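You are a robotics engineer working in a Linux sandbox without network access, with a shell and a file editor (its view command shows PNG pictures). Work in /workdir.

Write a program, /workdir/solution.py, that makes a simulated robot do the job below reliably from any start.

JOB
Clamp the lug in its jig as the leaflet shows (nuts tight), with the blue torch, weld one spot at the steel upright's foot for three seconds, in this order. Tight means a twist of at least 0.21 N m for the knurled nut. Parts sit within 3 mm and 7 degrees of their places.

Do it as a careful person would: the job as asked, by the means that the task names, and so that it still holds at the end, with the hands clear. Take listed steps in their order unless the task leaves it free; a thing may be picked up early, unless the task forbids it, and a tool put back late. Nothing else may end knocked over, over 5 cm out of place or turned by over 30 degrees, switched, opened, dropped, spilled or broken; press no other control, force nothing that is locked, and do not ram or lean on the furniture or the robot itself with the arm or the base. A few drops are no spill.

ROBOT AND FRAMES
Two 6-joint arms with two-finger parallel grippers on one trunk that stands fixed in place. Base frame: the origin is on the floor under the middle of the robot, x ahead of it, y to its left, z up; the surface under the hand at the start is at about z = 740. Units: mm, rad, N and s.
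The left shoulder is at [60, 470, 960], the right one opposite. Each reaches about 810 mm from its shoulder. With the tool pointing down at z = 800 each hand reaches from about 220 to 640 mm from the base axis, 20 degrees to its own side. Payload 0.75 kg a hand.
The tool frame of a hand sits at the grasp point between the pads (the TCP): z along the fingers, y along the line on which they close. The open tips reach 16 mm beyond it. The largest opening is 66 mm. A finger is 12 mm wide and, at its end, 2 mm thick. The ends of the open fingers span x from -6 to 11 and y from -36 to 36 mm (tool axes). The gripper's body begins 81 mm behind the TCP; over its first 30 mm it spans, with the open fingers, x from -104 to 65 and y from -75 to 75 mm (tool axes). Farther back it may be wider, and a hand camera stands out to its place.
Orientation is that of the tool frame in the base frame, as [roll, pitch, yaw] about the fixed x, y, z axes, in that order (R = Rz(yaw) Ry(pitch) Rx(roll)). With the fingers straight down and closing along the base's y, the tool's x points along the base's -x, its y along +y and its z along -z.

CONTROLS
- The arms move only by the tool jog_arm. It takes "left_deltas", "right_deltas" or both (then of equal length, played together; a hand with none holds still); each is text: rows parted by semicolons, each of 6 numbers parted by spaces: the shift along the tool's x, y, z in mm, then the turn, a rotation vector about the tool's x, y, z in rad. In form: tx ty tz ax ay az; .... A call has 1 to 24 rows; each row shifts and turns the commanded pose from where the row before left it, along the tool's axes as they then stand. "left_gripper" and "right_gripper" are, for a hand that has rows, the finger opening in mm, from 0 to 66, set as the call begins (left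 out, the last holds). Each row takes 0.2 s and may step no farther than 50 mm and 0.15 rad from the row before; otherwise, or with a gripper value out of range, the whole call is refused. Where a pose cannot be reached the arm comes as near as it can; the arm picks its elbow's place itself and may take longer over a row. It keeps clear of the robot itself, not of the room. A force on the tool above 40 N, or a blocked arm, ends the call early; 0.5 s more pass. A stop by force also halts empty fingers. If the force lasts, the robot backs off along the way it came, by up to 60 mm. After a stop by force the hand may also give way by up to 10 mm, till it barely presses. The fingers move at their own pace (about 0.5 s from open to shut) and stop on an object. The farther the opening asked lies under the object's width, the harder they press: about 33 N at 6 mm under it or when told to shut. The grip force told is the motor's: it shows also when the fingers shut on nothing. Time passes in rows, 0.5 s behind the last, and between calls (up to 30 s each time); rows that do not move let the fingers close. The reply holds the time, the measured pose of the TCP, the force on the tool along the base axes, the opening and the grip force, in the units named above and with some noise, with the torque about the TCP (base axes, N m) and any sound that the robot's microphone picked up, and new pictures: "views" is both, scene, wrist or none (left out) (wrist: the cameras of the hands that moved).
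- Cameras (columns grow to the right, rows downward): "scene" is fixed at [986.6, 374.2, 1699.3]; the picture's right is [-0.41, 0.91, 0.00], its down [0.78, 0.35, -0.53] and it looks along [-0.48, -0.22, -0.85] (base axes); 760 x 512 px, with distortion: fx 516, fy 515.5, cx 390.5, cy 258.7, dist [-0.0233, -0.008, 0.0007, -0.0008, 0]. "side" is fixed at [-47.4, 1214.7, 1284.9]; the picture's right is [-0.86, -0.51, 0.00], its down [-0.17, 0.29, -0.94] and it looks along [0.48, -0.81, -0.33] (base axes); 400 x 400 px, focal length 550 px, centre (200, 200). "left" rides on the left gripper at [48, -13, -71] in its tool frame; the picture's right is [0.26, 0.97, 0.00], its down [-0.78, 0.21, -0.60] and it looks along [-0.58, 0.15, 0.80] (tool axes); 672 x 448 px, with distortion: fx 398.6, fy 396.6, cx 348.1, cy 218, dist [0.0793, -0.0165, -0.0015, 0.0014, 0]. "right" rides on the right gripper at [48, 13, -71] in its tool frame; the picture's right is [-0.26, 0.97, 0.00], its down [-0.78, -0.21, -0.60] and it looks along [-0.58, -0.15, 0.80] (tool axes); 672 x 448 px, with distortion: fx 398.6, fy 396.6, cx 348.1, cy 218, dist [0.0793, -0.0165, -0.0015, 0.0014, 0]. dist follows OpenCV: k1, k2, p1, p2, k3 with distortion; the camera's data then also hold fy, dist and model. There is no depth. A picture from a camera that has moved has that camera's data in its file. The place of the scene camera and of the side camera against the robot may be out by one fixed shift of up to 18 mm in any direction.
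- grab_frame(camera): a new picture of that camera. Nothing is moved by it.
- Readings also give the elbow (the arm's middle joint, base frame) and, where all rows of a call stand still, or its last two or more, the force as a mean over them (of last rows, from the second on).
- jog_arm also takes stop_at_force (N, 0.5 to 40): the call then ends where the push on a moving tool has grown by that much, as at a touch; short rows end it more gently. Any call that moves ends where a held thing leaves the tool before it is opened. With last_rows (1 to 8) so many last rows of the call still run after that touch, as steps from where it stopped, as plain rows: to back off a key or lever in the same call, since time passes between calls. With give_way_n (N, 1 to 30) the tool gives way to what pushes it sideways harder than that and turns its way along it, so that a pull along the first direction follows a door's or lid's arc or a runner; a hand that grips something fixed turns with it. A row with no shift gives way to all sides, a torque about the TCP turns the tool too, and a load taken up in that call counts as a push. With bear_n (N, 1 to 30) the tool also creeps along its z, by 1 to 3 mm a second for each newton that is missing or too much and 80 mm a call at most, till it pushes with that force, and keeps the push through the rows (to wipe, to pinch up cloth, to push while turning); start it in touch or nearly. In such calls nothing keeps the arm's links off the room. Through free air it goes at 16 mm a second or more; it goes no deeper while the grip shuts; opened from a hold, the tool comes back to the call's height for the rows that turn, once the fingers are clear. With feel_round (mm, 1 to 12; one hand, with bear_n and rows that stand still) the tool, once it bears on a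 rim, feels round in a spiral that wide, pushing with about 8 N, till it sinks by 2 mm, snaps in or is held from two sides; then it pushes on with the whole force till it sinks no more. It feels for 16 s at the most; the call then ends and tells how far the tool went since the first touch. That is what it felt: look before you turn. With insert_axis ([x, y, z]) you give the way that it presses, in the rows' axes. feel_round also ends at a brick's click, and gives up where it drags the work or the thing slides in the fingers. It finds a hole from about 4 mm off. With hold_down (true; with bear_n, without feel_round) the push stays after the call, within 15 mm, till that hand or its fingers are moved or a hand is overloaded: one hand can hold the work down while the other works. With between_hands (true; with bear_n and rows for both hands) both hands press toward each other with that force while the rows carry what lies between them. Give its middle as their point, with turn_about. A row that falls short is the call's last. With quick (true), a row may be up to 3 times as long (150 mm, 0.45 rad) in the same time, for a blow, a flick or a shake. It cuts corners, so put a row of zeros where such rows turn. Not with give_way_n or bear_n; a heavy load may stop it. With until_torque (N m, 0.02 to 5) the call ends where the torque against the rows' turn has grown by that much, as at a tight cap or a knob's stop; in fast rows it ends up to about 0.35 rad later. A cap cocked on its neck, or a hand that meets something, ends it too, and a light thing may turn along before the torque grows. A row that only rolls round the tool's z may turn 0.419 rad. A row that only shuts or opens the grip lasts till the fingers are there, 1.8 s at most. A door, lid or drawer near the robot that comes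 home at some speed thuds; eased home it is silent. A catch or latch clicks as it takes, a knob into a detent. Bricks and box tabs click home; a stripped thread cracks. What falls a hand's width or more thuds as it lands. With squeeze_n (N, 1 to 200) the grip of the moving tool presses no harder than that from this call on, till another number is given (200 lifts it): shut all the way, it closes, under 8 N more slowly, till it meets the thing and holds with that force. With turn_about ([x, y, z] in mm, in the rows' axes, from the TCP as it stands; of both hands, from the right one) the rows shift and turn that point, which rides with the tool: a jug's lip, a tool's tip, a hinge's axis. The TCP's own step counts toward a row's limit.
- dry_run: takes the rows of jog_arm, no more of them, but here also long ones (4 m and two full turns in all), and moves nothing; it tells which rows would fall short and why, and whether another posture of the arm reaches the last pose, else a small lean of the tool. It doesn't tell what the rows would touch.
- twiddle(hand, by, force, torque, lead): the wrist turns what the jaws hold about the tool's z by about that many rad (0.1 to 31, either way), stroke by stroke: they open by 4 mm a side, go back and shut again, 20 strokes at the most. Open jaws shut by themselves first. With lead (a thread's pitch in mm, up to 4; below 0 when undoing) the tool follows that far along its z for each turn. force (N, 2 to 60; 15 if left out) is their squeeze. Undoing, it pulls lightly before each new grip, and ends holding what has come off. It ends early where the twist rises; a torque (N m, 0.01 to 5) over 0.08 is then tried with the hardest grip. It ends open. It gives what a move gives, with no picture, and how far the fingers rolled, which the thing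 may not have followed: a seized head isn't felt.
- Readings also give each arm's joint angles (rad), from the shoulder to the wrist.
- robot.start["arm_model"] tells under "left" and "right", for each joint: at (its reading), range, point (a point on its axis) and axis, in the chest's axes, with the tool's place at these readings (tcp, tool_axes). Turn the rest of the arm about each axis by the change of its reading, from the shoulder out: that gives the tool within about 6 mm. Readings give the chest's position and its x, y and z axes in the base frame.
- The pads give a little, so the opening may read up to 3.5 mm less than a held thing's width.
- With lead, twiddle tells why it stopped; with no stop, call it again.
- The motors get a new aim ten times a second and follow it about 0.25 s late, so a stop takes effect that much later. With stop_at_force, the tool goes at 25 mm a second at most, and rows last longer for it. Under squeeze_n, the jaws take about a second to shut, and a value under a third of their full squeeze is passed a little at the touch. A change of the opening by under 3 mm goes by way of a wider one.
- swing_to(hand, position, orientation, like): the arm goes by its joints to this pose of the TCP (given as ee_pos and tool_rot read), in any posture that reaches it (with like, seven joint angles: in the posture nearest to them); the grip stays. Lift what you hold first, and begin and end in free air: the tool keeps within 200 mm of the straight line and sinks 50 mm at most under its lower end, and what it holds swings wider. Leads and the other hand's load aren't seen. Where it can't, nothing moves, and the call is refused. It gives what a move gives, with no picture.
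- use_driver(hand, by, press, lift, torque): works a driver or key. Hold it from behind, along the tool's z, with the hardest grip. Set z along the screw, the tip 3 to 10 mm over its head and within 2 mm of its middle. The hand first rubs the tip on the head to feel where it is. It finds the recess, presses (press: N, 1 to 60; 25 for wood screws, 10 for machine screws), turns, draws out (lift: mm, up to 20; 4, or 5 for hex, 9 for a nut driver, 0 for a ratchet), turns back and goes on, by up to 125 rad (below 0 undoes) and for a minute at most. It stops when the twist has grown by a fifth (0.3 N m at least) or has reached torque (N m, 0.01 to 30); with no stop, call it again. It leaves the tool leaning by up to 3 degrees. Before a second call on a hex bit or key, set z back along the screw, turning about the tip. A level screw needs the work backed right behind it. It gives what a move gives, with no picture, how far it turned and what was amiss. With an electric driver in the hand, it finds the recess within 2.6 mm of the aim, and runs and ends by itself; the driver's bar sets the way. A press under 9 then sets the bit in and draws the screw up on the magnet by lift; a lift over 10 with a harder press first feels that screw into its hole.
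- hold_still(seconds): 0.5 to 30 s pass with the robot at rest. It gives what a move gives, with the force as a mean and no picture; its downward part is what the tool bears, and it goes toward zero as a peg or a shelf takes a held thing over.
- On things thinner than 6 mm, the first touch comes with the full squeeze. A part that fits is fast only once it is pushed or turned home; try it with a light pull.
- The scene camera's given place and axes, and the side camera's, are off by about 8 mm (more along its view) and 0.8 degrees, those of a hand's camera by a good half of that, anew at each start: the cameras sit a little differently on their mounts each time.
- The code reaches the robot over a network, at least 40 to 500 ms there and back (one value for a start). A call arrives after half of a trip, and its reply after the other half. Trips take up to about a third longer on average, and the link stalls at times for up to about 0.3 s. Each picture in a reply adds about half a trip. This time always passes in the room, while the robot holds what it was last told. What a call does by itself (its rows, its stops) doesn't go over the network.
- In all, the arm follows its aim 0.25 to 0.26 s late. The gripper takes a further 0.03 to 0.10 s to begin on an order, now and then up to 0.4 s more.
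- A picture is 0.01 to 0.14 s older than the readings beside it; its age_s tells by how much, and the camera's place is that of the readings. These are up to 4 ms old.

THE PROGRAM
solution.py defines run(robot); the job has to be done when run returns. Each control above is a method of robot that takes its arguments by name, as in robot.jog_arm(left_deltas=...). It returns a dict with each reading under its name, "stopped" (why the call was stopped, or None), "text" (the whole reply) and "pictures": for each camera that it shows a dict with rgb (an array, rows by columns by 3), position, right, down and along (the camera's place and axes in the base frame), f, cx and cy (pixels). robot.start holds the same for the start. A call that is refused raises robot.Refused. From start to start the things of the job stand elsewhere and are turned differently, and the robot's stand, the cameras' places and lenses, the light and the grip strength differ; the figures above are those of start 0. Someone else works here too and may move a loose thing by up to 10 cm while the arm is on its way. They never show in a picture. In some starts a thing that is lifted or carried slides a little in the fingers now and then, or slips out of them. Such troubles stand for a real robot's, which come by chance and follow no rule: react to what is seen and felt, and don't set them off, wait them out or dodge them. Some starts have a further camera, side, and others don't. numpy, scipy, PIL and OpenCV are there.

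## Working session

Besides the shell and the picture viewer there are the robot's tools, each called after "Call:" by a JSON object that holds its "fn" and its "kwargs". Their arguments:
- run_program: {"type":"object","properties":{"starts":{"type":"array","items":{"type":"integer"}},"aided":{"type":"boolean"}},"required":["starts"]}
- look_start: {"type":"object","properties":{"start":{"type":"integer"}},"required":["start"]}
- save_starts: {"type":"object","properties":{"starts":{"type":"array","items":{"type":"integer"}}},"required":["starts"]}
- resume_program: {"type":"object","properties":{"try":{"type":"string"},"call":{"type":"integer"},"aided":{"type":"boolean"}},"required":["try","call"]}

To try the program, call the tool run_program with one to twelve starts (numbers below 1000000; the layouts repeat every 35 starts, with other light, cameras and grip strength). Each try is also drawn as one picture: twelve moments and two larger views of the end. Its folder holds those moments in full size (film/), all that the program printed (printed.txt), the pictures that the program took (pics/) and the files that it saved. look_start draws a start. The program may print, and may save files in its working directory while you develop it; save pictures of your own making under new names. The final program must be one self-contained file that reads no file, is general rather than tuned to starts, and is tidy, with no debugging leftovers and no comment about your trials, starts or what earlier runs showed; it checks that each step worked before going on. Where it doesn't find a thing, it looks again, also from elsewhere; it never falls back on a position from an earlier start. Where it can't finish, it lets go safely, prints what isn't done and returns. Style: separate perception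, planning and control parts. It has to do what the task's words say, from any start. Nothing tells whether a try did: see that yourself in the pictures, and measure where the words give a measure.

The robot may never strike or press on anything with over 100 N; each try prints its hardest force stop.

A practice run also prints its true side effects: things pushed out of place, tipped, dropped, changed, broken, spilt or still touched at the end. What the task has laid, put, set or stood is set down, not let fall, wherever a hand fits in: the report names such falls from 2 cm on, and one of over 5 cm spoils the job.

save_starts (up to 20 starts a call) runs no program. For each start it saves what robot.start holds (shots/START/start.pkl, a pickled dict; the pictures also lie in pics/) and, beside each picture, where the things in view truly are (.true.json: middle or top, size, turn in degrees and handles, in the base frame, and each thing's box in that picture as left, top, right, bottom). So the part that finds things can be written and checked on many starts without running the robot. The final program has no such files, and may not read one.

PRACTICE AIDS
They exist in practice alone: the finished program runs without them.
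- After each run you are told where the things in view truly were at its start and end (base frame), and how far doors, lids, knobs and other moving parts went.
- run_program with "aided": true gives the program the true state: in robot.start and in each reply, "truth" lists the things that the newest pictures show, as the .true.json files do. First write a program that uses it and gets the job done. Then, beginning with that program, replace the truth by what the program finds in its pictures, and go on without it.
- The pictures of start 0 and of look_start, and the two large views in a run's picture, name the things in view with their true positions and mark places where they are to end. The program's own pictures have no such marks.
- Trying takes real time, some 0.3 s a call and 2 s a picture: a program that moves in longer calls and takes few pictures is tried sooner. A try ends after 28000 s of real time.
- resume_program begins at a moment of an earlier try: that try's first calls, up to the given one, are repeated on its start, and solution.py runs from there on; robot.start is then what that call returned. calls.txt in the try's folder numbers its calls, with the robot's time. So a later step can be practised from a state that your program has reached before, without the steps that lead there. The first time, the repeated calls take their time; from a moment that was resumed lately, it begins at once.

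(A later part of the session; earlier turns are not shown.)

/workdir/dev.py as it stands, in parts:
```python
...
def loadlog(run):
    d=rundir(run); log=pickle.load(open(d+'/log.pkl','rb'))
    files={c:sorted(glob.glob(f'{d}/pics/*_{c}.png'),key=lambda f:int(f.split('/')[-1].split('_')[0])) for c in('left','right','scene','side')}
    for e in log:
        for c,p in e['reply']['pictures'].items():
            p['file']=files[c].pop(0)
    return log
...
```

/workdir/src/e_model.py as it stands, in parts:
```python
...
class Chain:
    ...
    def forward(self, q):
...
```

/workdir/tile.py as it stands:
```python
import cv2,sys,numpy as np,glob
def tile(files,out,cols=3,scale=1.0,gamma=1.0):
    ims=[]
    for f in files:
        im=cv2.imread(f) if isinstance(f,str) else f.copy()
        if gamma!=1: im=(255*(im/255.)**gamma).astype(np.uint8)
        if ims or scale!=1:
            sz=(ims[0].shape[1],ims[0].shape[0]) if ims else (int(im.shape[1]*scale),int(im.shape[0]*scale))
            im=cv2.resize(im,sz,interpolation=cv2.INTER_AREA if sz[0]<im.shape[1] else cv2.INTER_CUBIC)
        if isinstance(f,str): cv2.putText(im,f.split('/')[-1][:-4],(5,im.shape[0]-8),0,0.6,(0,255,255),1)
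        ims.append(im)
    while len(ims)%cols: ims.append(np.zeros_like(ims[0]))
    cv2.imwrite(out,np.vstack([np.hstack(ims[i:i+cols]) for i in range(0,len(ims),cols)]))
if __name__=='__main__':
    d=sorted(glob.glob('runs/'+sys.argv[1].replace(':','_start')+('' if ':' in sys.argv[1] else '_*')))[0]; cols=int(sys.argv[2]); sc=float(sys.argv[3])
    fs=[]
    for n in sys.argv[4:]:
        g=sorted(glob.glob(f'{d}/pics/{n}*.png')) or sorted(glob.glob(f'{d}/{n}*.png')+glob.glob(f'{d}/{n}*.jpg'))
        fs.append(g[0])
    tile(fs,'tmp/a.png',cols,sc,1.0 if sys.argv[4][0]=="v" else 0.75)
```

```bash
cd /workdir; cat al.py tmp/sl.py; cat src/e_model.py
```

```text
from dev import *
from viz import *
from tile import tile
import time
for _f in sorted(glob.glob('/workdir/src/[a-z]_*.py'))+['/workdir/dbg/rec.py']: exec(compile(open(_f).read(),_f,'exec'))
def pic(p):
    p=dict(p); p['rgb']=cv2.imread(p['file'])[:,:,::-1]; return p
def start(s): return pickle.load(open(f'/workdir/shots/{s}/start.pkl','rb'))
def things(s):
    out={}
    for f in sorted(glob.glob(f'/workdir/shots/{s}/pics/*.true.json')):
        for t in json.load(open(f))['things']: out[t['name'],tuple(t['centre'])]=t
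    return list(out.values())
_s=start(0); CAL={h:Calibration(Chain(_s['arm_model'][h],_s['chest position'])) for h in('left','right')}
def state(run,n): 
    return _U(open(glob.glob(rundir(run)+f'/state_{n:04d}_*')[0],'rb')).load()
exec('def adjust'+open('/workdir/ba.py').read().split('def adjust')[1])

class FakeArm:
    def __init__(s,h,origin):
        s.hand=h; s.chain=CAL[h].chain; s.calibration=Calibration(s.chain); s.calibration.origin=np.array(origin,float); s.mount=told_mount(h); s.wanted=np.zeros(6); s.q=s.wanted=rest_posture(s); s.held=None; s.gap=66
def fake(n):
    th=things(n); to=[t for t in th if t['name']=='blue torch'][0]; J=np.array([to['centre'][0]-20,round(to['centre'][1],-1)+280,740]); b=Bench()
    for t in th:
        k={'slotted plate':BOARD,'strap clamp':CLAMP,'knurled nut':NUT,'blue torch':TORCH}.get(t['name'])
        if k:
            T=shift(*(np.array(t['centre'])-J)[:2])@rz(t['yaw'])@{BOARD:shift(0,50),TORCH:rz(180)@shift(-45)}.get(k,np.eye(4)); f=Frame(T); b.things+=[Thing(m,f,l) for m,l in SETS[k]]
    b.surveyed=True
    return b,Planner(b,[FakeArm(h,J) for h in('left','right')]),J
def view_at(run,n,job=None,log=None):
    log=log or loadlog(run)
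    if job is None:
        fs=sorted(glob.glob(rundir(run)+'/state_*')); f=[f for f in fs if int(f.split('state_')[1][:4])>=n]; job=_U(open((f or fs[-1:])[0],'rb')).load()
    e=[e for e in log if e['n']==n and e['reply']['pictures']][0]; (h,p),=e['reply']['pictures'].items(); p=pic(p); arm=job.arms[h=='right']
    arm.q=arm.chain.joints(camera_pose(p)@inv(told_mount(h))); v=View(p,Frame(arm.tool),arm.mount)
    gap=[x['reply'][h+'_finger_gap'] for x in log if x['n']<=n and h+'_finger_gap' in x['reply']][-1]
    mask_hand(v,arm.tool,gap,FINGER_HULLS); return v
from al import *
import os
for spec in os.environ['S'].split():
    run,name,a,b=spec.split(','); print('---',run,name); log=loadlog(run)
    for e in log:
        if int(a)<=e['n']<=int(b):
            r=e['reply']; h=[k.split('_')[0] for k in e['args'] if k.endswith('deltas')] or [e['args'].get('hand') or e['args'].get('camera')]; h=h[0]
            if h+'_ee_pos' not in r: continue
            tr=[t for t in r.get('truth',[]) if t['name'].endswith(name)]
            t=min(tr,key=lambda t:np.linalg.norm(np.array(t['centre'])-r[h+'_ee_pos'])) if tr else None
            print(e['n'],e['name'][:3],h,'rows',len(e['args'].get(h+'_deltas','').split(';')),'t %.1f'%r['time'],np.round(r[h+'_ee_pos']),'gap',r[h+'_finger_gap'],'F',r[h+'_finger_force'],r[h+'_force'],t and (t['centre'],t['yaw'],t['tilt']),(r['stopped'] or '')[:20])

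# ======================================================================================
# Perception: where an arm truly is
# ======================================================================================

class Chain:
    """An arm's kinematics, for one posture or an array of them.

    The joints are: the waist's bearing, the upper arm's lean from the vertical, the elbow's bend,
    the forearm's roll, the wrist's bend and the tool's roll.
    """

    LOW = np.array([-2.0, -0.6, 0.30, -2.3, 0.22, -3.0])
    HIGH = np.array([2.0, 1.44, 2.6, 2.3, 2.15, 3.0])
    LEAN = 1.40  # the upper arm leans no farther; what it lacks to HIGH is made up by canting the hand
    OUTERMOST = np.array([(0, 75, -81), (0, -75, -81), (65, 0, -81), (-104, 0, -110), (0, 0, -200)], float)
    TRUNK_X = 192.0  # the robot keeps these points of its hands ahead of this

    def __init__(self, model, chest):
        points = np.array([model["point"][k] for k in (1, 3, 5)] + [model["tcp"]])
        self.shoulder = points[0] + np.round(chest)
        self.links = np.linalg.norm(np.diff(points, axis=0), axis=1)

    def forward(self, q):
        forearm = turns(2, q[..., 0]) @ turns(1, q[..., 1] + q[..., 2])
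        parts = (turns(2, q[..., 0]) @ turns(1, q[..., 1]), forearm,
                 forearm @ turns(2, q[..., 3]) @ turns(1, q[..., 4]) @ turns(2, q[..., 5]))
        T = np.zeros(q.shape[:-1] + (4, 4))
        T[..., :3, :3], T[..., 3, 3] = parts[2], 1
        T[..., :3, 3] = self.shoulder + sum(R[..., 2] * length for R, length in zip(parts, self.links))
        return T

    def joints(self, T):
        """The posture for a tool pose; for one out of reach the elbow comes out nearly straight."""
        upper, fore, hand = self.links
        x, y, z = np.moveaxis(T[..., :3, 3] - T[..., :3, 2] * hand - self.shoulder, -1, 0)
        waist = np.arctan2(y, x)
        elbow = np.arccos(np.clip((x * x + y * y + z * z - upper ** 2 - fore ** 2) / (2 * upper * fore), -1, 0.99))
        lean = np.arctan2(np.hypot(x, y), z) - np.arctan2(fore * np.sin(elbow), upper + fore * np.cos(elbow))
        M = np.swapaxes(turns(2, waist) @ turns(1, lean + elbow), -1, -2) @ T[..., :3, :3]
        return np.stack([waist, lean, elbow, np.arctan2(M[..., 1, 2], M[..., 0, 2]),
                         np.arccos(M[..., 2, 2].clip(-1, 1)), np.arctan2(M[..., 2, 1], -M[..., 2, 0])], -1)

    def elbow(self, q):
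        return self.shoulder + (turns(2, q[..., 0]) @ turns(1, q[..., 1]))[..., 2] * self.links[0]

    def margin(self, q):
        """How far (rad) a posture is from the nearest limit; the hand's room before the trunk counts as one."""
        x, _, z = np.moveaxis(apply_each(self.forward(q), self.OUTERMOST), -1, 0)
        room = (x - self.TRUNK_X + (z - 850).clip(0, 20)).min(-1)
        return np.minimum(np.minimum(q - self.LOW, self.HIGH - q).min(-1), room / 100)


def mismatch(A, B):
    """The shift and the turn, along the base's axes, that lead from poses A to poses B."""
    spin = Rotation.from_matrix(B[..., :3, :3] @ np.swapaxes(A[..., :3, :3], -1, -2)).as_rotvec()
    return np.concatenate([B[..., :3, 3] - A[..., :3, 3], spin], -1)


def nudged(T, step):
    return pose(T[:3, 3] + step[:3], Rotation.from_rotvec(step[3:]).as_matrix() @ T[:3, :3])


class Calibration:
    """Learns from sightings of the jig where the tool is at given readings.

    Its terms are the joints' offsets, the sag of shoulder and elbow, a shift and a turn of the base, and a shift
    of the tool. What they leave unexplained is spread smoothly over nearby postures.
    """

    PRIOR = np.r_[np.radians([1.5, 1.0, 1.2, 3.0, 1.8, 2.2, 0.3, 0.3]), 11, 11, 0.7, 2, 0.5, 0.5, 0.7]
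    REST = spread(0.7, 0.2)
    SMOOTH = np.array([0.6, 0.4, 0.6, 0.8, 0.7, 1.5])
    MEMORY = 60

    def __init__(self, chain):
        self.chain, self.terms, self.sightings = chain, np.zeros(len(self.PRIOR)), []
        self.origin = np.array([450.0, 0.0, 740.0])  # the world's origin in the base frame, until the jig is found

    def _base(self, terms):
        return rz(terms[11]) @ pose(terms[8:11] - self.origin)

    def _offsets(self, q, terms):
        sag = np.zeros_like(q)
        sag[..., 1], sag[..., 2] = terms[6] * np.sin(q[..., 1]), terms[7] * np.sin(q[..., 1] + q[..., 2])
        return terms[:6] + sag

    def _model(self, q, terms):
        return self._base(terms) @ self.chain.forward(q + self._offsets(q, terms)) @ pose(terms[12:])

    def _slopes(self, q):
        now = self._model(q, self.terms)
        return np.stack([mismatch(now, self._model(q, self.terms + d)).ravel() * 100
                         for d in np.diag(self.PRIOR) / 100], -1)

    def _kinship(self, a, b):
        near = np.exp(-0.5 * (((a[:, None] - b[None]) / self.SMOOTH) ** 2).sum(-1))
        return np.kron(near, np.diag(self.REST ** 2))

    def add(self, q, tool, covariance):
        self.sightings.append((q, tool, 4 * covariance + np.diag(spread(0.15, 0.04) ** 2)))
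        if len(self.sightings) > self.MEMORY:
            distances = [np.abs((s[0] - q) / self.SMOOTH).sum() for s in self.sightings[:-1]]
            del self.sightings[int(np.argmin(distances))]
        self.postures, tools, noises = map(np.array, zip(*self.sightings))
        rest = self._kinship(self.postures, self.postures) + block_diag(*noises)
        for _ in range(2):
            self.slopes = self._slopes(self.postures)
            self.factor = cho_factor(self.slopes @ self.slopes.T + rest)
            misses = mismatch(self._model(self.postures, self.terms), tools).ravel()
            self.pull = cho_solve(self.factor, misses + self.slopes @ (self.terms / self.PRIOR))
            self.terms = self.PRIOR * (self.slopes.T @ self.pull)

    def _rest(self, q):
        return self._kinship(q[None], self.postures) @ self.pull if self.sightings else np.zeros(6)

    def tool(self, q):
        return nudged(self._model(q, self.terms), self._rest(q))

    def limbs(self, q):
        """The tool's poses and the elbow's places for an array of postures."""
        return self._model(q, self.terms), apply(self._base(self.terms), self.chain.elbow(q + self.terms[:6]))

    def doubt(self, q):
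        """How far (mm, degrees) the tool may be from where it is thought to be."""
        slopes = self._slopes(q)
        covariance = slopes @ slopes.T + np.diag(self.REST ** 2)
        if self.sightings:
            link = slopes @ self.slopes.T + self._kinship(q[None], self.postures)
            covariance -= link @ cho_solve(self.factor, link.T)
        doubts = np.sqrt(np.diag(covariance))
        return doubts[:3].max(), np.degrees(doubts[3:].max())

    def rough_joints(self, tools):
        """The readings for tool poses, within a millimetre or two, and their margins."""
        true = self.chain.joints(inv(self._base(self.terms)) @ tools @ pose(-self.terms[12:]))
        q = true - self._offsets(true - self.terms[:6], self.terms)
        return q, np.minimum(self.chain.margin(q), true[..., 2] - Chain.LOW[2])

    def joints(self, tool):
        """The readings for one tool pose. At the end of its reach the hand is canted about the fingertips."""
        tool = nudged(tool, -self._rest(self.rough_joints(tool)[0]))
        pivot, cants = pose(apply(tool, PAD)) @ rz(bearing(tool[:3, 1])), np.linspace(-8, 8, 65)
        postures = self.rough_joints(pivot @ ry(cants) @ inv(pivot) @ tool)[0]
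        return postures[np.argmin(postures[:, 1].clip(Chain.LEAN) + 0.003 * abs(cants))]

    def margin(self, *tools):
        return np.min([self.rough_joints(tool)[1] for tool in tools], 0)
```

```bash
cd /workdir; grep -n "terms" runs/035_start*/printed.txt | cut -c1-200; cat > tmp/ctl.py <<'E'
from al import *
import os
for spec in os.environ['S'].split():
    run,a,b=spec.split(','); log=loadlog(run)
    for e in log:
        if int(a)<=e['n']<=int(b):
            r=e['reply']; c=e.get('ctl')
            if not c: print(e['n'],e['name']); continue
            h=c['hand']; ch=CAL[h].chain
            print(e['n'],h[0],'n',len(e['args'].get(h+'_deltas','').split(';')),'q',c['q'],'miss',(ch.forward(c['q'])-ch.forward(c['wanted']))[:3,3].round(1),'trim',(1000*c['trim']).round().astype(int),'play',(1000*c['play'][:3]).round().astype(int),'F',r[h+'_force'])
E
S="035:1138,384,397 035:1138,420,467 035:1138,484,497" python3 - < tmp/ctl.py
```

```text
runs/035_start1122/printed.txt:7:16 terms [ 0.08 0.03 -0.07 0.6 0.02 -2.57 -0.13 -0.1 ] [-2.05 -0.76 0.02 -0.15 0.14 0.09 -0.05] [ 48.6 10.07 -71.13]
runs/035_start1122/printed.txt:17:36 terms [-0.53 0.82 -0.87 1.85 0.79 1.63 -0.35 -0.06] [-4.79 2.02 0.1 0.13 -0.62 -0.02 -0.42] [ 45.42 -14.17 -73.64]
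runs/035_start1125/printed.txt:7:15 terms [-0.01 -0.05 0.03 -0.19 -0.29 2.2 0. -0. ] [ 0.86 0.37 0.04 0.11 -0.06 0.11 -0.14] [ 54.55 13.87 -77.52]
runs/035_start1125/printed.txt:19:35 terms [-0.1 0.73 -0.17 3.28 2.41 2.44 -0.29 0.02] [ 5.58 -7.32 0.34 0.07 -0.11 0.1 -0.28] [ 48.4 -12.6 -66.82]
runs/035_start1132/printed.txt:7:16 terms [ 0.12 -0.04 0.09 -0.7 -0.26 -3.11 0.02 0.02] [-5.78 -6.17 0.07 0.31 0.09 0.22 -0.24] [ 50.54 11.1 -70.56]
runs/035_start1132/printed.txt:17:32 terms [-0.25 0.13 -0.06 0.15 1.2 2.28 -0.11 -0.02] [ 2.4 -4.27 0.03 0.12 -0.14 -0.23 -0.22] [ 46.85 -10.49 -71.65]
runs/035_start1134/printed.txt:7:16 terms [-1.62 0.32 -0.98 4.32 3.71 0.22 -0. -0.14] [18.44 6.13 -0.07 0.68 -0.52 -0.02 -0.13] [ 39.44 11.31 -68.37]
runs/035_start1134/printed.txt:16:30 terms [-0.08 0.65 -0.69 2.98 -1.45 0.83 -0.11 -0.03] [-3.65 2.14 -0.12 0.17 -0.25 -0.73 -0.14] [ 46.33 -15.1 -72.03]
runs/035_start1135/printed.txt:7:15 terms [ 0.24 0.14 0. -0.55 -0.99 -1.73 -0.03 -0.07] [-4.06 -1.96 0. -0.17 -0.12 -0.01 -0.15] [ 41.85 8.25 -66.12]
runs/035_start1135/printed.txt:17:31 terms [-0.17 -0.04 -0.16 0.47 0.31 -2.38 0.06 0.04] [-0.44 -0.61 0.02 -0.03 0.15 0.02 0.03] [ 45.09 -10.94 -67.73]
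runs/035_start1136/printed.txt:7:16 terms [ 0.38 0.06 -0.02 -0.58 -0.98 1.37 -0.05 -0.13] [-4.93 -1.62 -0.01 -0.08 0.11 0.07 -0.16] [ 45.73 10.43 -67.42]
runs/035_start1136/printed.txt:16:30 terms [-0.62 -0.11 -0.54 1.12 1.09 0.53 0.03 -0.08] [-2.53 1.37 -0.05 -0.6 -0.19 -0.07 -0.17] [ 44.21 -12.79 -66.36]
runs/035_start1138/printed.txt:7:15 terms [-0.23 -0.19 0.15 1.18 0.81 -1.12 -0.36 -0.09] [ 6.88 4.63 0.01 0.2 -1.29 0.02 -1.26] [ 46.67 9.8 -77.14]
runs/035_start1138/printed.txt:18:31 terms [-0.27 0.76 -0.87 3.01 -0.16 0.41 -0.14 -0.03] [-5.88 3.82 -0.01 0.22 -0.34 -0.56 -0.28] [ 49.05 -12.55 -71.11]
runs/035_start1139/printed.txt:7:15 terms [ 0.84 0.42 -0.45 -3.59 -1.81 -0.96 -0.03 -0.19] [-7.61 -1.9 0.03 0.34 -0.1 0.08 -0.39] [ 47.83 10.46 -62.37]
runs/035_start1139/printed.txt:17:31 terms [-0.89 0.01 0.21 3.77 1.2 -0.6 0. 0.02] [ 4.29 -10.77 0.  0.08 0.09 -0.04 0.07] [ 50.81 -15.43 -75.83]
runs/035_start1140/printed.txt:7:15 terms [ 0.05 -0.14 0.16 -0.63 -0.64 -0.03 -0.03 0. ] [-0.54 -0.44 -0.03 0.03 -0.11 0.01 0.11] [ 55.4 12.24 -78.41]
runs/035_start1140/printed.txt:17:31 terms [ 0.23 0.69 -0.51 -1.33 -1.12 2.05 -0.34 -0.08] [-3.6 3.89 0.14 0.48 -0.26 -0.07 -0.17] [ 45.12 -10.43 -66.2 ]
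runs/035_start1141/printed.txt:7:15 terms [ 0.23 0.19 0.08 -2.67 -0.1 -0.81 -0.02 -0.05] [-4.96 -5.16 -0.04 0.17 0.16 -0.09 0.15] [ 48.82 13.03 -71.54]
runs/035_start1141/printed.txt:18:31 terms [-0.14 0.11 -0.25 -1.29 -0.48 -0.4 -0.02 -0.06] [-1.04 -3.18 0.04 0.74 -0.15 0.02 -0.07] [ 44.86 -15.59 -68.1 ]
runs/035_start1150/printed.txt:7:15 terms [-0.59 0.04 -0.45 2.32 -0.76 -0.7 0.02 -0.04] [-0.41 -3.58 -0. -0.24 -0.2 -0.03 -0.08] [ 47.34 15.77 -69.45]
runs/035_start1150/printed.txt:17:31 terms [ 0.02 0.75 -0.75 0.37 0.73 0.27 -0.2 -0.1 ] [-0.95 -0.04 0.01 0.32 -0.06 -0.64 -0.45] [ 42.89 -9.99 -63.95]
runs/035_start1152/printed.txt:7:16 terms [ 0.24 0.06 0.01 -0.96 -0.02 0.5 0.02 0.02] [-4.59 -4.17 0.06 0.3 0.19 0.14 -0.18] [ 47.4 15.38 -72.1 ]
runs/035_start1152/printed.txt:17:32 terms [-0.25 -0.11 -0.26 -1.66 -1.09 -0.93 0.05 0.04] [-6.11 2.44 0.01 0.48 0.18 0.09 0.03] [ 44.26 -12.3 -65.01]
384 r n 4 q [ 0.58  1.33  0.45  0.53  1.   -1.08] miss [2.  0.6 2.1] trim [ 1  5 -8  4  4  4] play [4 1 0] F [-9.7, -6.9, 1.9]
385 r n 4 q [ 0.58  1.33  0.49  0.54  0.98 -1.09] miss [ 0.1 -0.7 -3.2] trim [ 1  5 -5  4 -1  4] play [5 2 0] F [11.5, 8.1, -3.6]
386 r n 5 q [ 0.58  1.33  0.47  0.53  1.   -1.08] miss [0.4 0.3 2.1] trim [ 2  4 -8 -1  7  8] play [6 3 0] F [-0.1, -1.0, -2.1]
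387 jog_arm
388 r n 15 q [ 0.86  1.32  0.49 -0.58  0.97  1.11] miss [ 2.2 -1.   2.4] trim [ 2  4 -7  0  2  8] play [6 2 0] F [-6.9, -9.1, 2.0]
389 r n 18 q [ 0.58  1.33  0.48  0.53  0.98 -1.08] miss [ 0.8  0.  -0.1] trim [ 2  4 -7  0  2  8] play [6 2 0] F [-10.4, -6.4, 1.9]
390 jog_arm
391 r n 15 q [ 0.86  1.32  0.48 -0.57  0.98  1.11] miss [ 1.1 -1.1 -0.8] trim [ 2  4 -7 -2  7  5] play [5 3 0] F [-6.3, -9.7, 0.9]
392 r n 18 q [ 0.59  1.32  0.48  0.52  0.98 -1.08] miss [-0.1  0.3  1. ] trim [ 2  4 -7 -2  7  5] play [5 3 0] F [-10.2, -5.7, 1.3]
393 jog_arm
394 r n 15 q [ 0.86  1.32  0.49 -0.57  0.97  1.11] miss [ 1.2 -1.4 -0.2] trim [ 1  6 -8  2 11  6] play [5 3 1] F [-7.0, -8.8, 2.0]
395 r n 18 q [ 0.58  1.33  0.48  0.53  0.99 -1.09] miss [-0.6  0.2 -0.5] trim [ 1  6 -8  2 11  6] play [5 3 1] F [-9.4, -5.8, 1.8]
396 jog_arm
397 r n 15 q [ 0.86  1.31  0.51 -0.57  0.96  1.12] miss [ 0.2 -1.6 -0.8] trim [ 1  5 -8  0 12  9] play [5 3 1] F [-5.1, -8.7, 0.1]
420 r n 18 q [ 0.58  1.33  0.48  0.53  0.99 -1.09] miss [-1.4 -0.1  1.6] trim [ 0  0 -3  6 12 -2] play [5 5 1] F [-9.9, -5.7, 1.9]
421 r n 4 q [ 0.58  1.34  0.45  0.53  1.   -1.09] miss [0.8 1.3 0.6] trim [-1  2 -3  7  7 -1] play [5 5 1] F [-10.9, -7.5, 2.4]
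422 r n 3 q [ 0.58  1.33  0.48  0.54  0.98 -1.1 ] miss [ 0.6  0.5 -0.5] trim [-1  2 -1  8 -3 -1] play [5 4 0] F [10.3, 7.3, -3.3]
423 jog_arm
424 r n 15 q [ 0.85  1.31  0.52 -0.57  0.94  1.12] miss [ 1.2 -1.2 -1.3] trim [-1  1 -2  3  3  5] play [5 5 0] F [-5.7, -8.9, 0.1]
425 r n 18 q [ 0.58  1.33  0.48  0.53  0.98 -1.09] miss [ 1.7 -0.9 -0.1] trim [-1  1 -2  3  3  5] play [5 5 0] F [-11.2, -6.4, 1.4]
426 r n 3 q [ 0.58  1.34  0.45  0.53  1.   -1.09] miss [1.1 0.2 1.3] trim [ 0  1 -3  4  8  4] play [5 4 0] F [-3.1, -2.0, 0.9]
427 r n 3 q [ 0.58  1.34  0.45  0.53  1.   -1.09] miss [0.9 0.6 1.3] trim [ 1  1  0  5 -2  4] play [5 5 0] F [9.7, 4.3, -2.6]
428 jog_arm
429 r n 15 q [ 0.85  1.32  0.49 -0.57  0.96  1.11] miss [ 2.9 -1.2  0.2] trim [  1   1   1   5 -12   4] play [5 5 2] F [-10.4, -11.6, 3.2]
430 r n 18 q [ 0.58  1.33  0.48  0.53  0.97 -1.09] miss [2.6 0.4 0.8] trim [  1   1   1   5 -12   4] play [5 5 2] F [-10.2, -6.5, 3.3]
431 r n 4 q [ 0.58  1.33  0.48  0.53  0.98 -1.09] miss [0.1 0.  0.3] trim [1 2 0 4 3 5] play [5 4 2] F [-11.3, -6.1, 1.7]
432 jog_arm
433 r n 15 q [ 0.86  1.33  0.49 -0.57  0.97  1.11] miss [ 1.3 -1.2 -0.5] trim [1 2 0 4 4 5] play [5 4 2] F [-7.5, -10.8, 2.9]
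434 r n 18 q [ 0.58  1.32  0.5   0.54  0.97 -1.09] miss [-1.2 -1.1  0.2] trim [1 2 0 4 4 5] play [5 4 2] F [-10.8, -6.3, 2.3]
435 r n 3 q [ 0.58  1.33  0.49  0.54  0.98 -1.09] miss [-1.5 -0.8  0.5] trim [ 1  3 -3  1 12  9] play [5 4 2] F [-10.6, -6.6, 2.1]
436 r n 3 q [ 0.58  1.34  0.47  0.53  1.   -1.09] miss [-1.  -0.6  0.6] trim [ 1  4 -4 -3 14 14] play [5 5 3] F [-10.4, -6.3, 1.4]
437 jog_arm
438 r n 15 q [ 0.86  1.32  0.5  -0.58  0.96  1.12] miss [ 1.7 -1.5 -0.3] trim [ 1  4 -4 -4  6 14] play [5 5 2] F [-7.6, -8.0, 1.3]
439 r n 18 q [ 0.59  1.34  0.46  0.52  0.99 -1.08] miss [-0.1  2.5  0.5] trim [ 1  4 -4 -4  6 14] play [5 5 2] F [-8.4, -4.0, 2.1]
440 r n 4 q [ 0.58  1.34  0.47  0.53  0.99 -1.09] miss [-0.7  0.8  0.7] trim [-2  4 -2  1  5  6] play [5 5 2] F [10.6, 8.3, -0.7]
441 jog_arm
442 r n 15 q [ 0.85  1.33  0.49 -0.57  0.96  1.11] miss [ 1.4 -1.2 -0.7] trim [-2  4 -1  1  1  5] play [5 5 3] F [-5.2, -6.3, 0.8]
443 r n 18 q [ 0.58  1.33  0.48  0.53  0.98 -1.09] miss [ 1.5 -0.1  0.7] trim [-2  4 -1  1  1  5] play [5 5 3] F [-10.7, -6.5, 1.9]
444 r n 3 q [ 0.58  1.34  0.47  0.53  0.98 -1.09] miss [2.4 0.3 1.1] trim [-1  5 -2  0  6  4] play [5 4 3] F [4.3, 3.0, 2.1]
445 r n 4 q [ 0.58  1.33  0.47  0.53  0.99 -1.09] miss [ 0.2 -0.7  1.2] trim [-1  5 -1  0  8  4] play [5 4 2] F [9.4, 6.4, -1.4]
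446 jog_arm
447 r n 15 q [ 0.86  1.31  0.52 -0.58  0.95  1.12] miss [ 0.1 -1.3 -0. ] trim [-1  5 -1 -1  5  4] play [5 4 2] F [-7.1, -8.3, 2.6]
448 r n 18 q [ 0.59  1.34  0.47  0.53  0.99 -1.08] miss [-0.6  1.9  1.1] trim [-1  5 -1 -1  5  4] play [5 4 2] F [-10.1, -5.8, 4.0]
449 r n 4 q [ 0.58  1.34  0.47  0.54  0.98 -1.09] miss [0.2 1.5 1.1] trim [-4  6  1  2  5 -2] play [5 4 2] F [3.9, 3.4, 6.8]
450 r n 3 q [ 0.58  1.33  0.48  0.54  0.99 -1.1 ] miss [-0.9  0.2  1.5] trim [-4  7  1 -2  5 -1] play [5 4 3] F [10.2, 8.8, -1.0]
451 r n 3 q [ 0.58  1.34  0.46  0.53  0.99 -1.09] miss [ 1.2 -0.1  1.3] trim [-4  7  1 -6  4  4] play [5 3 3] F [-10.8, -6.2, 3.7]
452 jog_arm
453 r n 15 q [ 0.85  1.32  0.5  -0.58  0.95  1.11] miss [ 2.7 -1.5  0.3] trim [-4  7  2 -6 -2  6] play [5 4 2] F [-6.4, -9.1, 5.0]
454 r n 18 q [ 0.59  1.33  0.48  0.52  0.98 -1.08] miss [0.1 2.  1.7] trim [-4  7  2 -6 -2  6] play [5 4 2] F [-8.9, -3.8, 3.5]
455 r n 4 q [ 0.58  1.34  0.46  0.53  0.99 -1.09] miss [0.6 1.6 1.9] trim [-7  9  3  0  4  0] play [5 4 2] F [-3.9, 0.5, 2.8]
456 r n 4 q [ 0.57  1.34  0.46  0.53  1.   -1.09] miss [ 2.9 -3.8  1.8] trim [-8  9  4  2  1 -2] play [5 4 0] F [0.6, 1.0, -1.6]
457 r n 7 q [ 0.57  1.34  0.46  0.53  0.98 -1.09] miss [ 5.5 -3.   1.7] trim [ -5  10   5   3 -11  -3] play [2 3 2] F [8.3, 4.9, 1.0]
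458 r n 8 q [ 0.58  1.33  0.48  0.54  0.96 -1.09] miss [ 5.9 -2.7  1.7] trim [ -2  10   6   2 -10  -2] play [5 3 3] F [10.1, 5.8, 2.0]
459 r n 8 q [ 0.58  1.34  0.47  0.53  0.98 -1.09] miss [ 5.1 -2.2  1.5] trim [ 3 10  5 -1  4  0] play [6 3 2] F [-2.6, -3.6, 5.3]
460 r n 7 q [ 0.58  1.33  0.48  0.54  0.98 -1.09] miss [ 1.8 -2.4  1.2] trim [ 7 11  6  0  9  0] play [6 3 2] F [10.8, 6.1, 1.4]
461 jog_arm
462 r n 15 q [ 0.86  1.33  0.5  -0.58  0.96  1.12] miss [-0.1 -1.2 -0.6] trim [11 11  6 -2 11  1] play [6 3 1] F [-3.5, -7.6, 3.9]
463 r n 18 q [ 0.57  1.34  0.49  0.52  1.01 -1.07] miss [ -2.2 -12.6 -11.4] trim [11 11  6 -2 11  1] play [6 3 1] F [-19.6, -17.1, 7.1]
464 r n 18 q [ 0.57  1.34  0.48  0.51  1.01 -1.09] miss [ -1.7 -12.6 -10.5] trim [20  5  1  6 -8 -9] play [6 3 1] F [-22.5, -22.1, 0.0]
465 r n 18 q [ 0.57  1.34  0.48  0.51  1.02 -1.09] miss [ -1.4 -12.3 -10.1] trim [ 29   2  -1  19 -29  -9] play [6 5 3] F [-26.4, -28.0, 1.6]
466 jog_arm
467 r n 1 q [ 0.57  1.35  0.48  0.51  1.03 -1.09] miss [-1.4 -0.6 -0.6] trim [0 0 0 0 0 0] play [4 3 2] F [-2.1, -2.8, 0.5]
484 grab_frame
485 r n 5 q [ 0.58  1.34  0.47  0.54  0.98 -1.09] miss [1.2 0.8 2.5] trim [ 0 -1  2  3  4 -1] play [4 2 0] F [-8.0, -4.2, 2.6]
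486 r n 4 q [ 0.58  1.33  0.49  0.54  0.97 -1.09] miss [ 1.2 -0.1  2.5] trim [ 0  0  4  3  3 -2] play [4 3 0] F [9.6, 6.1, -1.2]
487 r n 4 q [ 0.58  1.34  0.46  0.54  1.   -1.1 ] miss [ 1.3 -0.1  2.5] trim [ 0  1  4  2  6 -2] play [4 2 0] F [-9.5, -5.9, 3.1]
488 r n 4 q [ 0.58  1.33  0.48  0.53  0.98 -1.09] miss [ 2.  -0.3  2.3] trim [ 1  2  7  1 -6 -1] play [2 2 0] F [10.2, 5.5, 0.9]
489 r n 5 q [ 0.58  1.33  0.49  0.54  0.97 -1.09] miss [ 1.9 -0.5  2.2] trim [ 1  3  8  1 -3 -1] play [3 1 0] F [0.5, -0.5, 6.6]
490 r n 4 q [ 0.58  1.33  0.48  0.53  0.98 -1.09] miss [ 1.3 -0.5  2.3] trim [ 2  4  7 -1  6  0] play [4 2 0] F [-6.4, -3.8, 5.0]
491 jog_arm
492 r n 15 q [ 0.86  1.33  0.49 -0.58  0.96  1.11] miss [ 1.3 -1.1  0.5] trim [ 2  5  8  1  6 -1] play [4 3 0] F [-5.2, -6.4, 4.2]
493 r n 18 q [ 0.57  1.34  0.49  0.53  1.01 -1.08] miss [ -1.6 -11.8 -10.9] trim [ 2  5  8  1  6 -1] play [4 3 0] F [-21.4, -17.4, 6.5]
494 r n 17 q [ 0.57  1.35  0.48  0.51  1.01 -1.09] miss [ -1.1 -11.8 -10.1] trim [ 12  -2   4   7 -15 -10] play [4 3 0] F [-15.0, -17.9, 0.7]
495 r n 17 q [ 0.57  1.34  0.48  0.51  1.01 -1.09] miss [ -0.9 -11.6 -10.1] trim [ 19  -5   3  21 -37 -13] play [6 6 2] F [-6.1, -15.1, 2.4]
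496 jog_arm
497 r n 1 q [ 0.57  1.34  0.49  0.52  1.01 -1.09] miss [-0.1 -0.1 -0. ] trim [0 0 0 0 0 0] play [4 3 2] F [3.6, 1.5, -0.6]
```

```bash
cd /workdir; W=190 ./pr 035:1138 140 200; grep -n MOVE runs/035_start1138/printed.txt
```

```text
140 watch right moved [-0.54 0.04 0.07 0.16 -0.05 -0.07] [0.89 143, 0.89 488, 0.92 131] F [5.3 3.2 6.5]
140 watch left moved [-0.11 -0.35 0.22 0.13 0.03 -0.04] [0.79 184, 0.84 486, 0.94 95] F [-10.7 5.4 -0.2]
140 clamp [81.08 -1.22 47.26 0.92 -0.93 -0.05] slip [0.38 0. -0.27 0.02 2.31 0.05] TRUE [81. -1. 53.] 0.0 1
140 SINK [3.38 -1.22 19.26 0.92 -0.93 -0.05] pressed 4.2 4 q1 1.283
143 watch right moved [-0.38 0.1 0.15 0.2 -0.04 -0.09] [0.89 143, 0.89 489, 0.93 131] F [0.7 -1.8 7.2]
143 watch left moved [-0.07 -0.3 0.15 0.14 0.05 -0.04] [0.80 183, 0.84 487, 0.94 96] F [-10.7 5.4 -0.2]
143 clamp [79.89 -1.44 47.52 1.29 -3.14 -0.41] slip [0.34 -0.02 -0.22 0.04 2.94 -0.12] TRUE [80. -1. 53.] 0.0 3
143 SINK [2.19 -1.44 19.52 1.29 -3.14 -0.41] pressed 4.9 5 q1 1.281
146 watch right moved [-0.44 0.14 0.19 0.12 -0.07 -0.05] [0.86 143, 0.87 496, 0.89 136] F [-1.1 -4.2 9.5]
146 watch left moved [-0.03 -0.23 0.37 0.14 0.05 -0.05] [0.80 182, 0.83 487, 0.94 98] F [-10.7 5.4 -0.2]
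146 clamp [79.42 -1.33 47.96 1.64 -5.97 -0.76] slip [0.43 0.06 -0.44 -0.1 3.3 0.06] TRUE [79. -1. 54.] -1.0 6
146 SINK [1.72 -1.33 19.96 1.64 -5.97 -0.76] pressed 7.9 5 q1 1.279
149 watch right moved [-0.13 -0.36 0.03 0.25 -0.04 -0.11] [0.93 149, 0.90 495, 0.89 134] F [-0.7 -0.4 -5.3]
149 watch left moved [0.14 -0.23 0.18 0.17 0.09 -0.02] [0.80 223, 0.83 533, 0.93 93] F [-10.7 5.4 -0.2]
149 clamp [82.68 -1.52 64.84 1.59 -6.18 -0.97] slip [0.09 -0.05 -0.11 0.23 0.42 0.12] TRUE [82. -1. 71.] -1.0 6
152 watch right moved [-0.55 0.9 -0.14 0.16 0.05 -0.04] [0.91 130, 0.90 482, 0.88 135] F [-8.5 -9.5 0.3]
152 watch left moved [0.08 -0.33 0.27 0.15 0.06 -0.02] [0.80 222, 0.82 534, 0.91 95] F [-10.7 5.4 -0.2]
152 clamp [83.58 -2.18 59.13 0.14 -0.13 -0.58] slip [-0.07 -0.02 0.07 0.05 -0.06 0.05] TRUE [84. -2. 65.] -1.0 0
155 watch right moved [0.2 0.51 -0.32 0.04 -0.02 -0.] [0.91 132, 0.89 482, 0.88 135] F [1.2 -0.2 -0.7]
155 watch left moved [0.12 -0.2 0.22 0.12 0.04 -0.02] [0.78 196, 0.81 509, 0.94 95] F [-10.7 5.4 -0.2]
155 clamp [84.6 -1.88 53.33 0.03 -0.08 -0.2] slip [-0.07 -0.01 0.12 -0.08 0.13 -0.04] TRUE [85. -2. 59.] 0.0 0
155 SINK [6.3 -1.88 25.33 0.03 -0.08 -0.2] pressed 0.0 0 q1 1.451
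158 watch right moved [-0.12 -0.15 -0.12 0.19 -0.01 -0.06] [0.87 130, 0.88 476, 0.92 132] F [5.6 6.3 -1.5]
158 watch left moved [0.1 -0.35 0.29 0.1 0.04 -0.01] [0.79 183, 0.82 490, 0.93 97] F [-10.7 5.4 -0.2]
158 clamp [81.48 -1.28 47.05 0.3 0.05 0.53] slip [0.08 0.01 -0.14 0.06 0.28 -0.05] TRUE [82. -1. 53.] 1.0 0
158 SINK [3.18 -1.28 19.05 0.3 0.05 0.53] pressed 0.0 0 q1 1.430
161 watch right moved [-0.14 0.09 -0.04 0.05 -0. 0.01] [0.86 140, 0.87 499, 0.89 133] F [9.3 9.6 -1.3]
161 watch left moved [0.08 -0.34 0.31 0.1 0.03 -0.02] [0.81 184, 0.82 490, 0.94 97] F [-10.7 5.4 -0.2]
161 clamp [79.07 -0.43 47.08 0.7 0.51 0.43] slip [0.05 0.01 -0.09 0.04 0.06 0.06] TRUE [79. 0. 53.] 0.0 1
161 SINK [0.77 -0.43 19.08 0.7 0.51 0.43] pressed 0.0 1 q1 1.414
164 watch right moved [-0.1 0.06 -0.13 -0. -0. 0.04] [0.83 141, 0.86 494, 0.85 133] F [-0.3 -1.1 -1.3]
164 watch left moved [0.17 -0.29 0.25 0.08 0.03 -0.02] [0.80 185, 0.82 492, 0.93 97] F [-10.7 5.4 -0.2]
164 clamp [77.21 -0.61 46.49 0.72 1.11 0.19] slip [0.04 -0.04 -0.07 0.01 -0.09 0.09] TRUE [77. 0. 52.] 0.0 1
164 SINK [-1.09 -0.61 18.49 0.72 1.11 0.19] pressed 0.0 2 q1 1.414
167 watch right moved [-0.08 -0.07 -0.29 0.08 -0.01 -0.03] [0.87 126, 0.89 483, 0.91 133] F [-8.1 -9.6 -0.2]
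167 watch left moved [0.11 -0.33 0.24 0.07 0.01 -0.03] [0.78 197, 0.80 515, 0.93 98] F [-10.7 5.4 -0.2]
167 clamp [79.11 1.94 54.82 1.33 0.78 -0.02] slip [-0.04 0.03 0.04 0.06 0.07 -0.01] TRUE [79. 2. 61.] 0.0 1
167 SINK [0.81 1.94 26.82 1.33 0.78 -0.02] pressed 2.5 3 q1 1.437
170 watch right moved [-0.04 0.37 0.02 -0.04 0.05 0.06] [0.81 141, 0.84 486, 0.86 124] F [-7.5 -8.6 2.2]
170 watch left moved [0.04 -0.25 0.26 0.04 0. -0.02] [0.84 157, 0.83 447, 0.94 97] F [-10.7 5.4 -0.2]
170 clamp [76.44 -0.79 37.94 0.09 1.53 -0.01] slip [-0.04 -0.01 0.04 -0.2 0.05 -0.06] TRUE [77. -1. 44.] 0.0 1
170 SINK [-1.86 -0.79 9.94 0.09 1.53 -0.01] pressed 0.0 3 q1 1.449
173 watch right moved [0.07 0.35 -0.08 -0.08 0.13 0.1] [0.85 131, 0.84 459, 0.86 116] F [-4.7 -5.4 0.5]
173 watch left moved [0.08 -0.35 0.09 0.12 0.05 -0.01] [0.84 164, 0.84 434, 0.94 89] F [-10.7 5.4 -0.2]
173 clamp [76.5 -0.94 28.14 -0.57 0.32 0.65] slip [0.03 0.11 -0.07 -0.46 0.86 -0.5] TRUE [77. -1. 34.] 0.0 0
173 SINK [-1.8 -0.94 0.14 -0.57 0.32 0.65] pressed 0.0 3 q1 1.437
173 TROUBLE a pose is out of the right arms reach
== checkpoint trouble call 173 t=463
185 locate clamp [1.37 -107.84 -0.72 0.02 -0.05 -1.27] moved [8.63 2.16 -0.72 0.02 -0.05 0.62] 0.93 138 0.93 138 TRUE [-1. -107. 6.] -1.0 0
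185 choose clamp [1.38 -107.84 -0.74 0.03 -0.09 -1.28] [0.93 139] [6.2 2.7] TRUE [-1. -107. 6.] -1.0 0
194 choose clamp [0.27 -107.57 -0.61 -0.39 -0.54 -1.18] [0.94 190, 0.96 139, 0.92 174] [12.1 12.1 8.4 1.6 0.1 1.6 0.3 1. 12.1 -0. 0.2] TRUE [-1. -107. 6.] -1.0 0
194 hover -1.0
== checkpoint recovered call 194 t=522
194 MOVE clamp right final 3.2 pinch 2 head -2 lean 36 camz 0.6 -> head 0 lean 35 camz 0.6
196 locate clamp [1.26 -108.25 -0.25 -0.32 -0.48 -1.26] moved [0.99 -0.67 0.36 0.07 0.07 -0.08] 0.98 141 0.98 141 TRUE [-1. -107. 6.] -1.0 0
196 choose clamp [1.23 -108.24 -0.18 -0.27 -0.42 -1.26] [0.98 141] [6.9 4.2] TRUE [-1. -107. 6.] -1.0 0
198 locate clamp [1.34 -108.48 0.21 -0.26 -0.29 -1.26] moved [0.11 -0.23 0.39 0.01 0.12 0.] 0.93 136 0.93 136 TRUE [-1. -107. 6.] -1.0 0
198 choose clamp [1.31 -108.48 0.24 -0.26 -0.2 -1.25] [0.93 136] [6.2 2.7] TRUE [-1. -107. 6.] -1.0 0
24:35 MOVE plate left final 3.5 pinch 0 head -110 lean 45 camz 0.7 -> head 0 lean 45 camz 0.7
72:87 MOVE clamp right final 3.4 pinch 2 head 69 lean 35 camz 0.6 -> head 0 lean 35 camz 0.6
168:194 MOVE clamp right final 3.2 pinch 2 head -2 lean 36 camz 0.6 -> head 0 lean 35 camz 0.6
222:249 MOVE clamp left final 2.6 pinch 1 head -93 lean 35 camz 0.6 -> head -0 lean 35 camz 0.6
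272:304 MOVE nut right final 2.6 pinch 0 head -111 lean 35 camz 0.6 -> head 60 lean 35 camz 0.6
```

```bash
cd /workdir; cat src/d_hand.py; sed -n '/^# The things/,$p' src/b_shapes.py | head -5; sed -n 75,155p src/b_shapes.py
```

```text
# ======================================================================================
# Perception: the hands in the pictures
# ======================================================================================

PAD = np.array([3.0, 0.0, 14.0])  # where the fingertips pinch, in the tool frame
# Corners of the finger on the tool's +y side, with the gripper shut (tool frame).
FINGER = dict(tip=(8.0, 0.1, 16.8), tip_back=(-1.7, -0.1, 16.3), tip_out=(7.8, 1.8, 17.0), root=(18.3, 6.4, -37.7),
              root_out=(18.1, 23.6, -33.3), root_back=(-22.1, 5.5, -40.7), window=(1.8, 1.9, -0.8),
              window_front=(10.0, 6.4, -43.5), window_back=(-12.3, 5.7, -40.7))
FINGER_LINES = [("tip", "tip_back"), ("tip_back", "root_back"), ("tip", "tip_out"), ("tip_out", "root_out"),
                ("tip", "root"), ("window", "window_front"), ("window", "window_back")]
FINGER_HULLS = [ConvexHull(points).equations for points in (
    [*FINGER.values(), (-1.7, 1.8, 16.3), (-30, 7.5, -63), (-30, 30, -63), (10, 8, -63), (10, 30, -63)],
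    [(x, y, z) for x, z in circle(15.5, -49.0, 19.6, 12) for y in (7.3, 28.0)] + [(18, 6.4, -37), (18, 25, -37)])]
HAND_PROFILE = [(40, -66), (58, -66), (65, -81), (55, -100), (45, -120), (35, -140), (35, -170), (35, -200), (-35, -200),
                (-55, -179), (-75, -158), (-95, -137), (-114, -116), (-105, -96), (-85, -92), (-65, -88), (-45, -84)]
HAND_BODY = np.array([(x, y, z) for y in (0, 22) for x, z in HAND_PROFILE] + [(22, 52, -81), (-35, 52, -81)], float)
HAND_HULLS = FINGER_HULLS + [ConvexHull(HAND_BODY - [0, 15, 0]).equations]


def finger_outline(gap):
    def corner(name, side):
        return (np.array(FINGER[name]) + [0, gap / 2, 0]) * [1, side, 1]
    return Shape(lines=[(corner(a, side), corner(b, side)) for a, b in FINGER_LINES for side in (-1, 1)])


def hand_blocks(eye, rays, tool, gap, hulls):
    """How many times its length each ray goes from the eye before it meets a hand."""
    rays = (rays @ tool[:3, :3]).astype(np.float32)
    depths = np.full(len(rays), View.FAR, np.float32)
    for planes, side in itertools.product(hulls, (-1, 1)):
        origin = apply(inv(tool), eye) * [1, side, 1] - [0, gap / 2, 0]
        enters, leaves = np.zeros(len(rays), np.float32), np.full(len(rays), View.FAR, np.float32)
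        for plane in planes:
            rate = rays @ np.float32(plane[:3] * [1, side, 1]) + 1e-9
            depth = -np.float32(plane[:3] @ origin + plane[3]) / rate
            np.maximum(enters, depth, out=enters, where=rate < 0)
            np.minimum(leaves, depth, out=leaves, where=rate > 0)
        np.minimum(depths, enters, out=depths, where=enters < leaves)
    return depths


def mask_hand(view, tool, gap, hulls):
    """Note in a view where a hand blocks the sight."""
    rows, columns = view.sight.shape
    u, v = np.meshgrid(np.arange(0.5, columns, 2), np.arange(0.5, rows, 2))
    depths = hand_blocks(view.camera[:3, 3], view.rays(np.c_[u.ravel(), v.ravel()]), tool, gap, hulls)
    depths = cv2.resize(depths.reshape(u.shape), (columns, rows), interpolation=cv2.INTER_NEAREST)
    view.sight = np.minimum(view.sight, cv2.erode(depths, np.ones((7, 7), np.uint8)))


def camera_pose(picture):
    u, _, v = np.linalg.svd(np.array([picture["right"], picture["down"], picture["along"]], float).T)
    return pose(picture["position"], u @ v)


def told_mount(hand):
    """Where the readings take a hand's camera to be in the tool frame."""
    side = 1 if hand == "left" else -1
    along = unit([-0.577, 0.153 * side, 0.802])
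    right = unit(np.cross(along, [0, 0, 1]))
    return pose([48, -12.8 * side, -70.5], np.c_[right, np.cross(along, right), along])


def true_mount(picture, hand, gap):
    """Where the camera is in the tool frame, from a picture of the open fingers; and how well that fits."""
    view, fingers, options = View(picture, None), Body(finger_outline(gap), Frame(np.eye(4))), []
    for guess in itertools.product((-5, 5), (-5, 5), (-18, -9, 0, 9, 18)):
        mount = view.frame = Frame(told_mount(hand) @ pose(guess), spread([9, 9, 15], 0.4))
        search([view], [fingers], mount, step_grid([7, 7, 6, 0, 0, 0], [0.7, 0.7, 1.5, 1, 1, 1]), 3)
        support = Fit([view], [fingers], (12, 8, 6, 4, 3, 3)).support()[0]
        options.append((mount.local, support))
    return max(options, key=lambda option: option[1])

# The things of the job. Each frame has z up and its origin on the face that the thing rests on.
# ======================================================================================

JIG_TOP = 20.0
PLATE_TOP = JIG_TOP + 8.0
    fork = np.vstack([side, side[::-1] * [-1, 1]])
    return Shape(block(-41.5, 0, 137.6, 68.6, 0, 4.7, foot=0.5),
                 *[Prism(fork, x - 4, x + 4, place=rz(90) @ rx(90), top=0.5, foot=0.5) for x in (-92.2, 10.8)])


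def hose_shape():
    """The room that the hose takes where it hangs from the torch in its stand to the table; it isn't looked for."""
    path = np.array([(83, 0, 76), (26, -2, 66), (-32, -18, 40), (-72, -52, 16), (-84, -88, 8)])
    return Shape(*[Prism(rectangle(0, 0, 28, 18), -4, np.linalg.norm(way) + 4, top=0, foot=0, sides=1e-6,
                         place=pose(start) @ rz(bearing(way)) @ ry(np.degrees(np.arccos(unit(way)[2]))))
                   for start, way in zip(path, np.diff(path, axis=0))])


@dataclass(eq=False)
class Pinch:
    """A way to hold a thing: the fingertips meet along the y axis of a frame, and come from its upper half."""
    frame: np.ndarray
    width: float
    cost: float = 0.0
    spare: float = 14.0  # how much wider the fingers come
    lean: float = 90.0  # how far they may lean about that axis
    level: bool = False  # whether the hand has to work level to set the thing upright


@dataclass(eq=False)
class Kind:
    name: str
    shape: Shape
    tint: tuple = None  # the logarithms of red over green and of green over blue
    pinches: tuple = ()
    rests: tuple = (shift(),)  # the attitudes in which it stays on a table, the upright one first
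    twins: tuple = (shift(),)  # turns that leave it the same
    entry: float = 0.0  # how high above its seat it meets its pins or its slot
    caught: float = 0.0  # from what height on these guide it
    depth: float = 0.0  # to what height it sinks by itself
    aside: float = 0.0  # how far along y it keeps off its neighbours on the way down


JIG = Kind("jig", jig_shape())
STAND = Kind("stand", stand_shape())
HOSE = Kind("hose", hose_shape())
BOARD = Kind("board", board_shape(), tint=(0.18, 0.29))
PLATE = Kind("plate", plate_shape(), entry=7, caught=6.7, twins=(shift(), shift(z=8) @ ry(180)),
             pinches=[Pinch(shift(x, 0, 6.5), 58, abs(x) / 30) for x in (0, -25, 25)])
CLAMP = Kind("clamp", Shape(Prism(rectangle(0, 0, 62, 22), 0, 12, [circle(-4, 0, 9), circle(20, 0, 7)])),
             tint=(0.8, 0.1), entry=19.5, caught=11.3, twins=(shift(), shift(z=12) @ rx(180)),
             rests=(shift(), rx(90), ry(90), ry(-90)),
             pinches=[Pinch(shift(x, 0, z), 22, abs(x) / 150) for x, z in ((0, 7), (-12, 9), (-23, 9), (20, 9))]
             + [Pinch(shift(z=7) @ rz(90), 62, 2), Pinch(shift(z=6) @ rx(90), 12)])
NUT = Kind("nut", Shape(Prism(circle(0, 0, 29.0), 6, 18, [circle(0, 0, 9.2)]),
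                        Prism(circle(0, 0, 16.4), 0, 6, [circle(0, 0, 9.2)], top=0)),
           tint=(0.16, 0.66), entry=8, caught=7, depth=6, twins=rz(np.arange(0, 360, 15)),
           rests=(shift(), ry(90), ry(180), ry(44)),
           pinches=[Pinch(shift(z=10.5) @ rx(side), 29.5) for side in (0, 180)])
UPRIGHT = Kind("upright", upright_shape(), entry=7.3, caught=4, aside=-4,
               twins=(shift(), rz(180)), rests=(shift(), rx(90), ry(111)),
               pinches=[Pinch(shift(z=56), 6)]  # lying flat, it is taken with one finger in its eye
               + [Pinch(shift(z=43.2) @ ry(angle) @ shift(0, 0.4, 13.9) @ rx(-90), 15.3, 4, spare=10, lean=10, level=True)
                  for angle in (0, -35, 35, -69, 69)])
GUSSET = Kind("gusset", gusset_shape(), entry=7.3, caught=4, aside=9,
              rests=(shift(), ry(90), ry(-90), rx(90), rx(-127)),
              pinches=[Pinch(shift(0, -3, 16) @ rz(90), 6)]
              + [Pinch(shift(x, 0, 5), 30, 4 + abs(x) / 30) for x in (-3.6, -0.9, 0.9, 3.6)])
TORCH = Kind("torch", torch_shape(), tint=(-0.32, -0.46), entry=17, rests=(ry(-9), rx(90), rx(-90)),
             pinches=[Pinch(shift(-45, 0, -5), 32)])

# What stands together at the start. The first of each set is found by its colour, which lies around the set's origin.
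SETS = {BOARD: [(BOARD, shift()), (PLATE, shift(0, -50, 20)), (UPRIGHT, shift(-60, 45, 16.6) @ rz(90)),
                (GUSSET, shift(0, 45.5, 16.6)), (GUSSET, shift(60, 45.5, 16.6))],
        TORCH: [(TORCH, shift(45) @ CRADLE), (STAND, shift(45)), (HOSE, shift(-180))],
        CLAMP: [(CLAMP, shift())],
        NUT: [(NUT, shift())]}

# The leaflet: each part and its seat on the jig, in order.
LEAFLET = [(PLATE, shift(z=JIG_TOP)),
           (CLAMP, shift(STUD_X + 4, 0, PLATE_TOP)), (CLAMP, rz(180) @ shift(STUD_X + 4, 0, PLATE_TOP)),
           (NUT, shift(STUD_X, 0, PLATE_TOP + 12)), (NUT, shift(-STUD_X, 0, PLATE_TOP + 12)),
           (UPRIGHT, shift(0, -6, PLATE_TOP)),
           (GUSSET, shift(25, 12.3, PLATE_TOP)), (GUSSET, shift(-25, 12.3, PLATE_TOP))]
CORNER = np.array([0.0, -9.0, PLATE_TOP])  # the upright's foot, on the side without gussets
```

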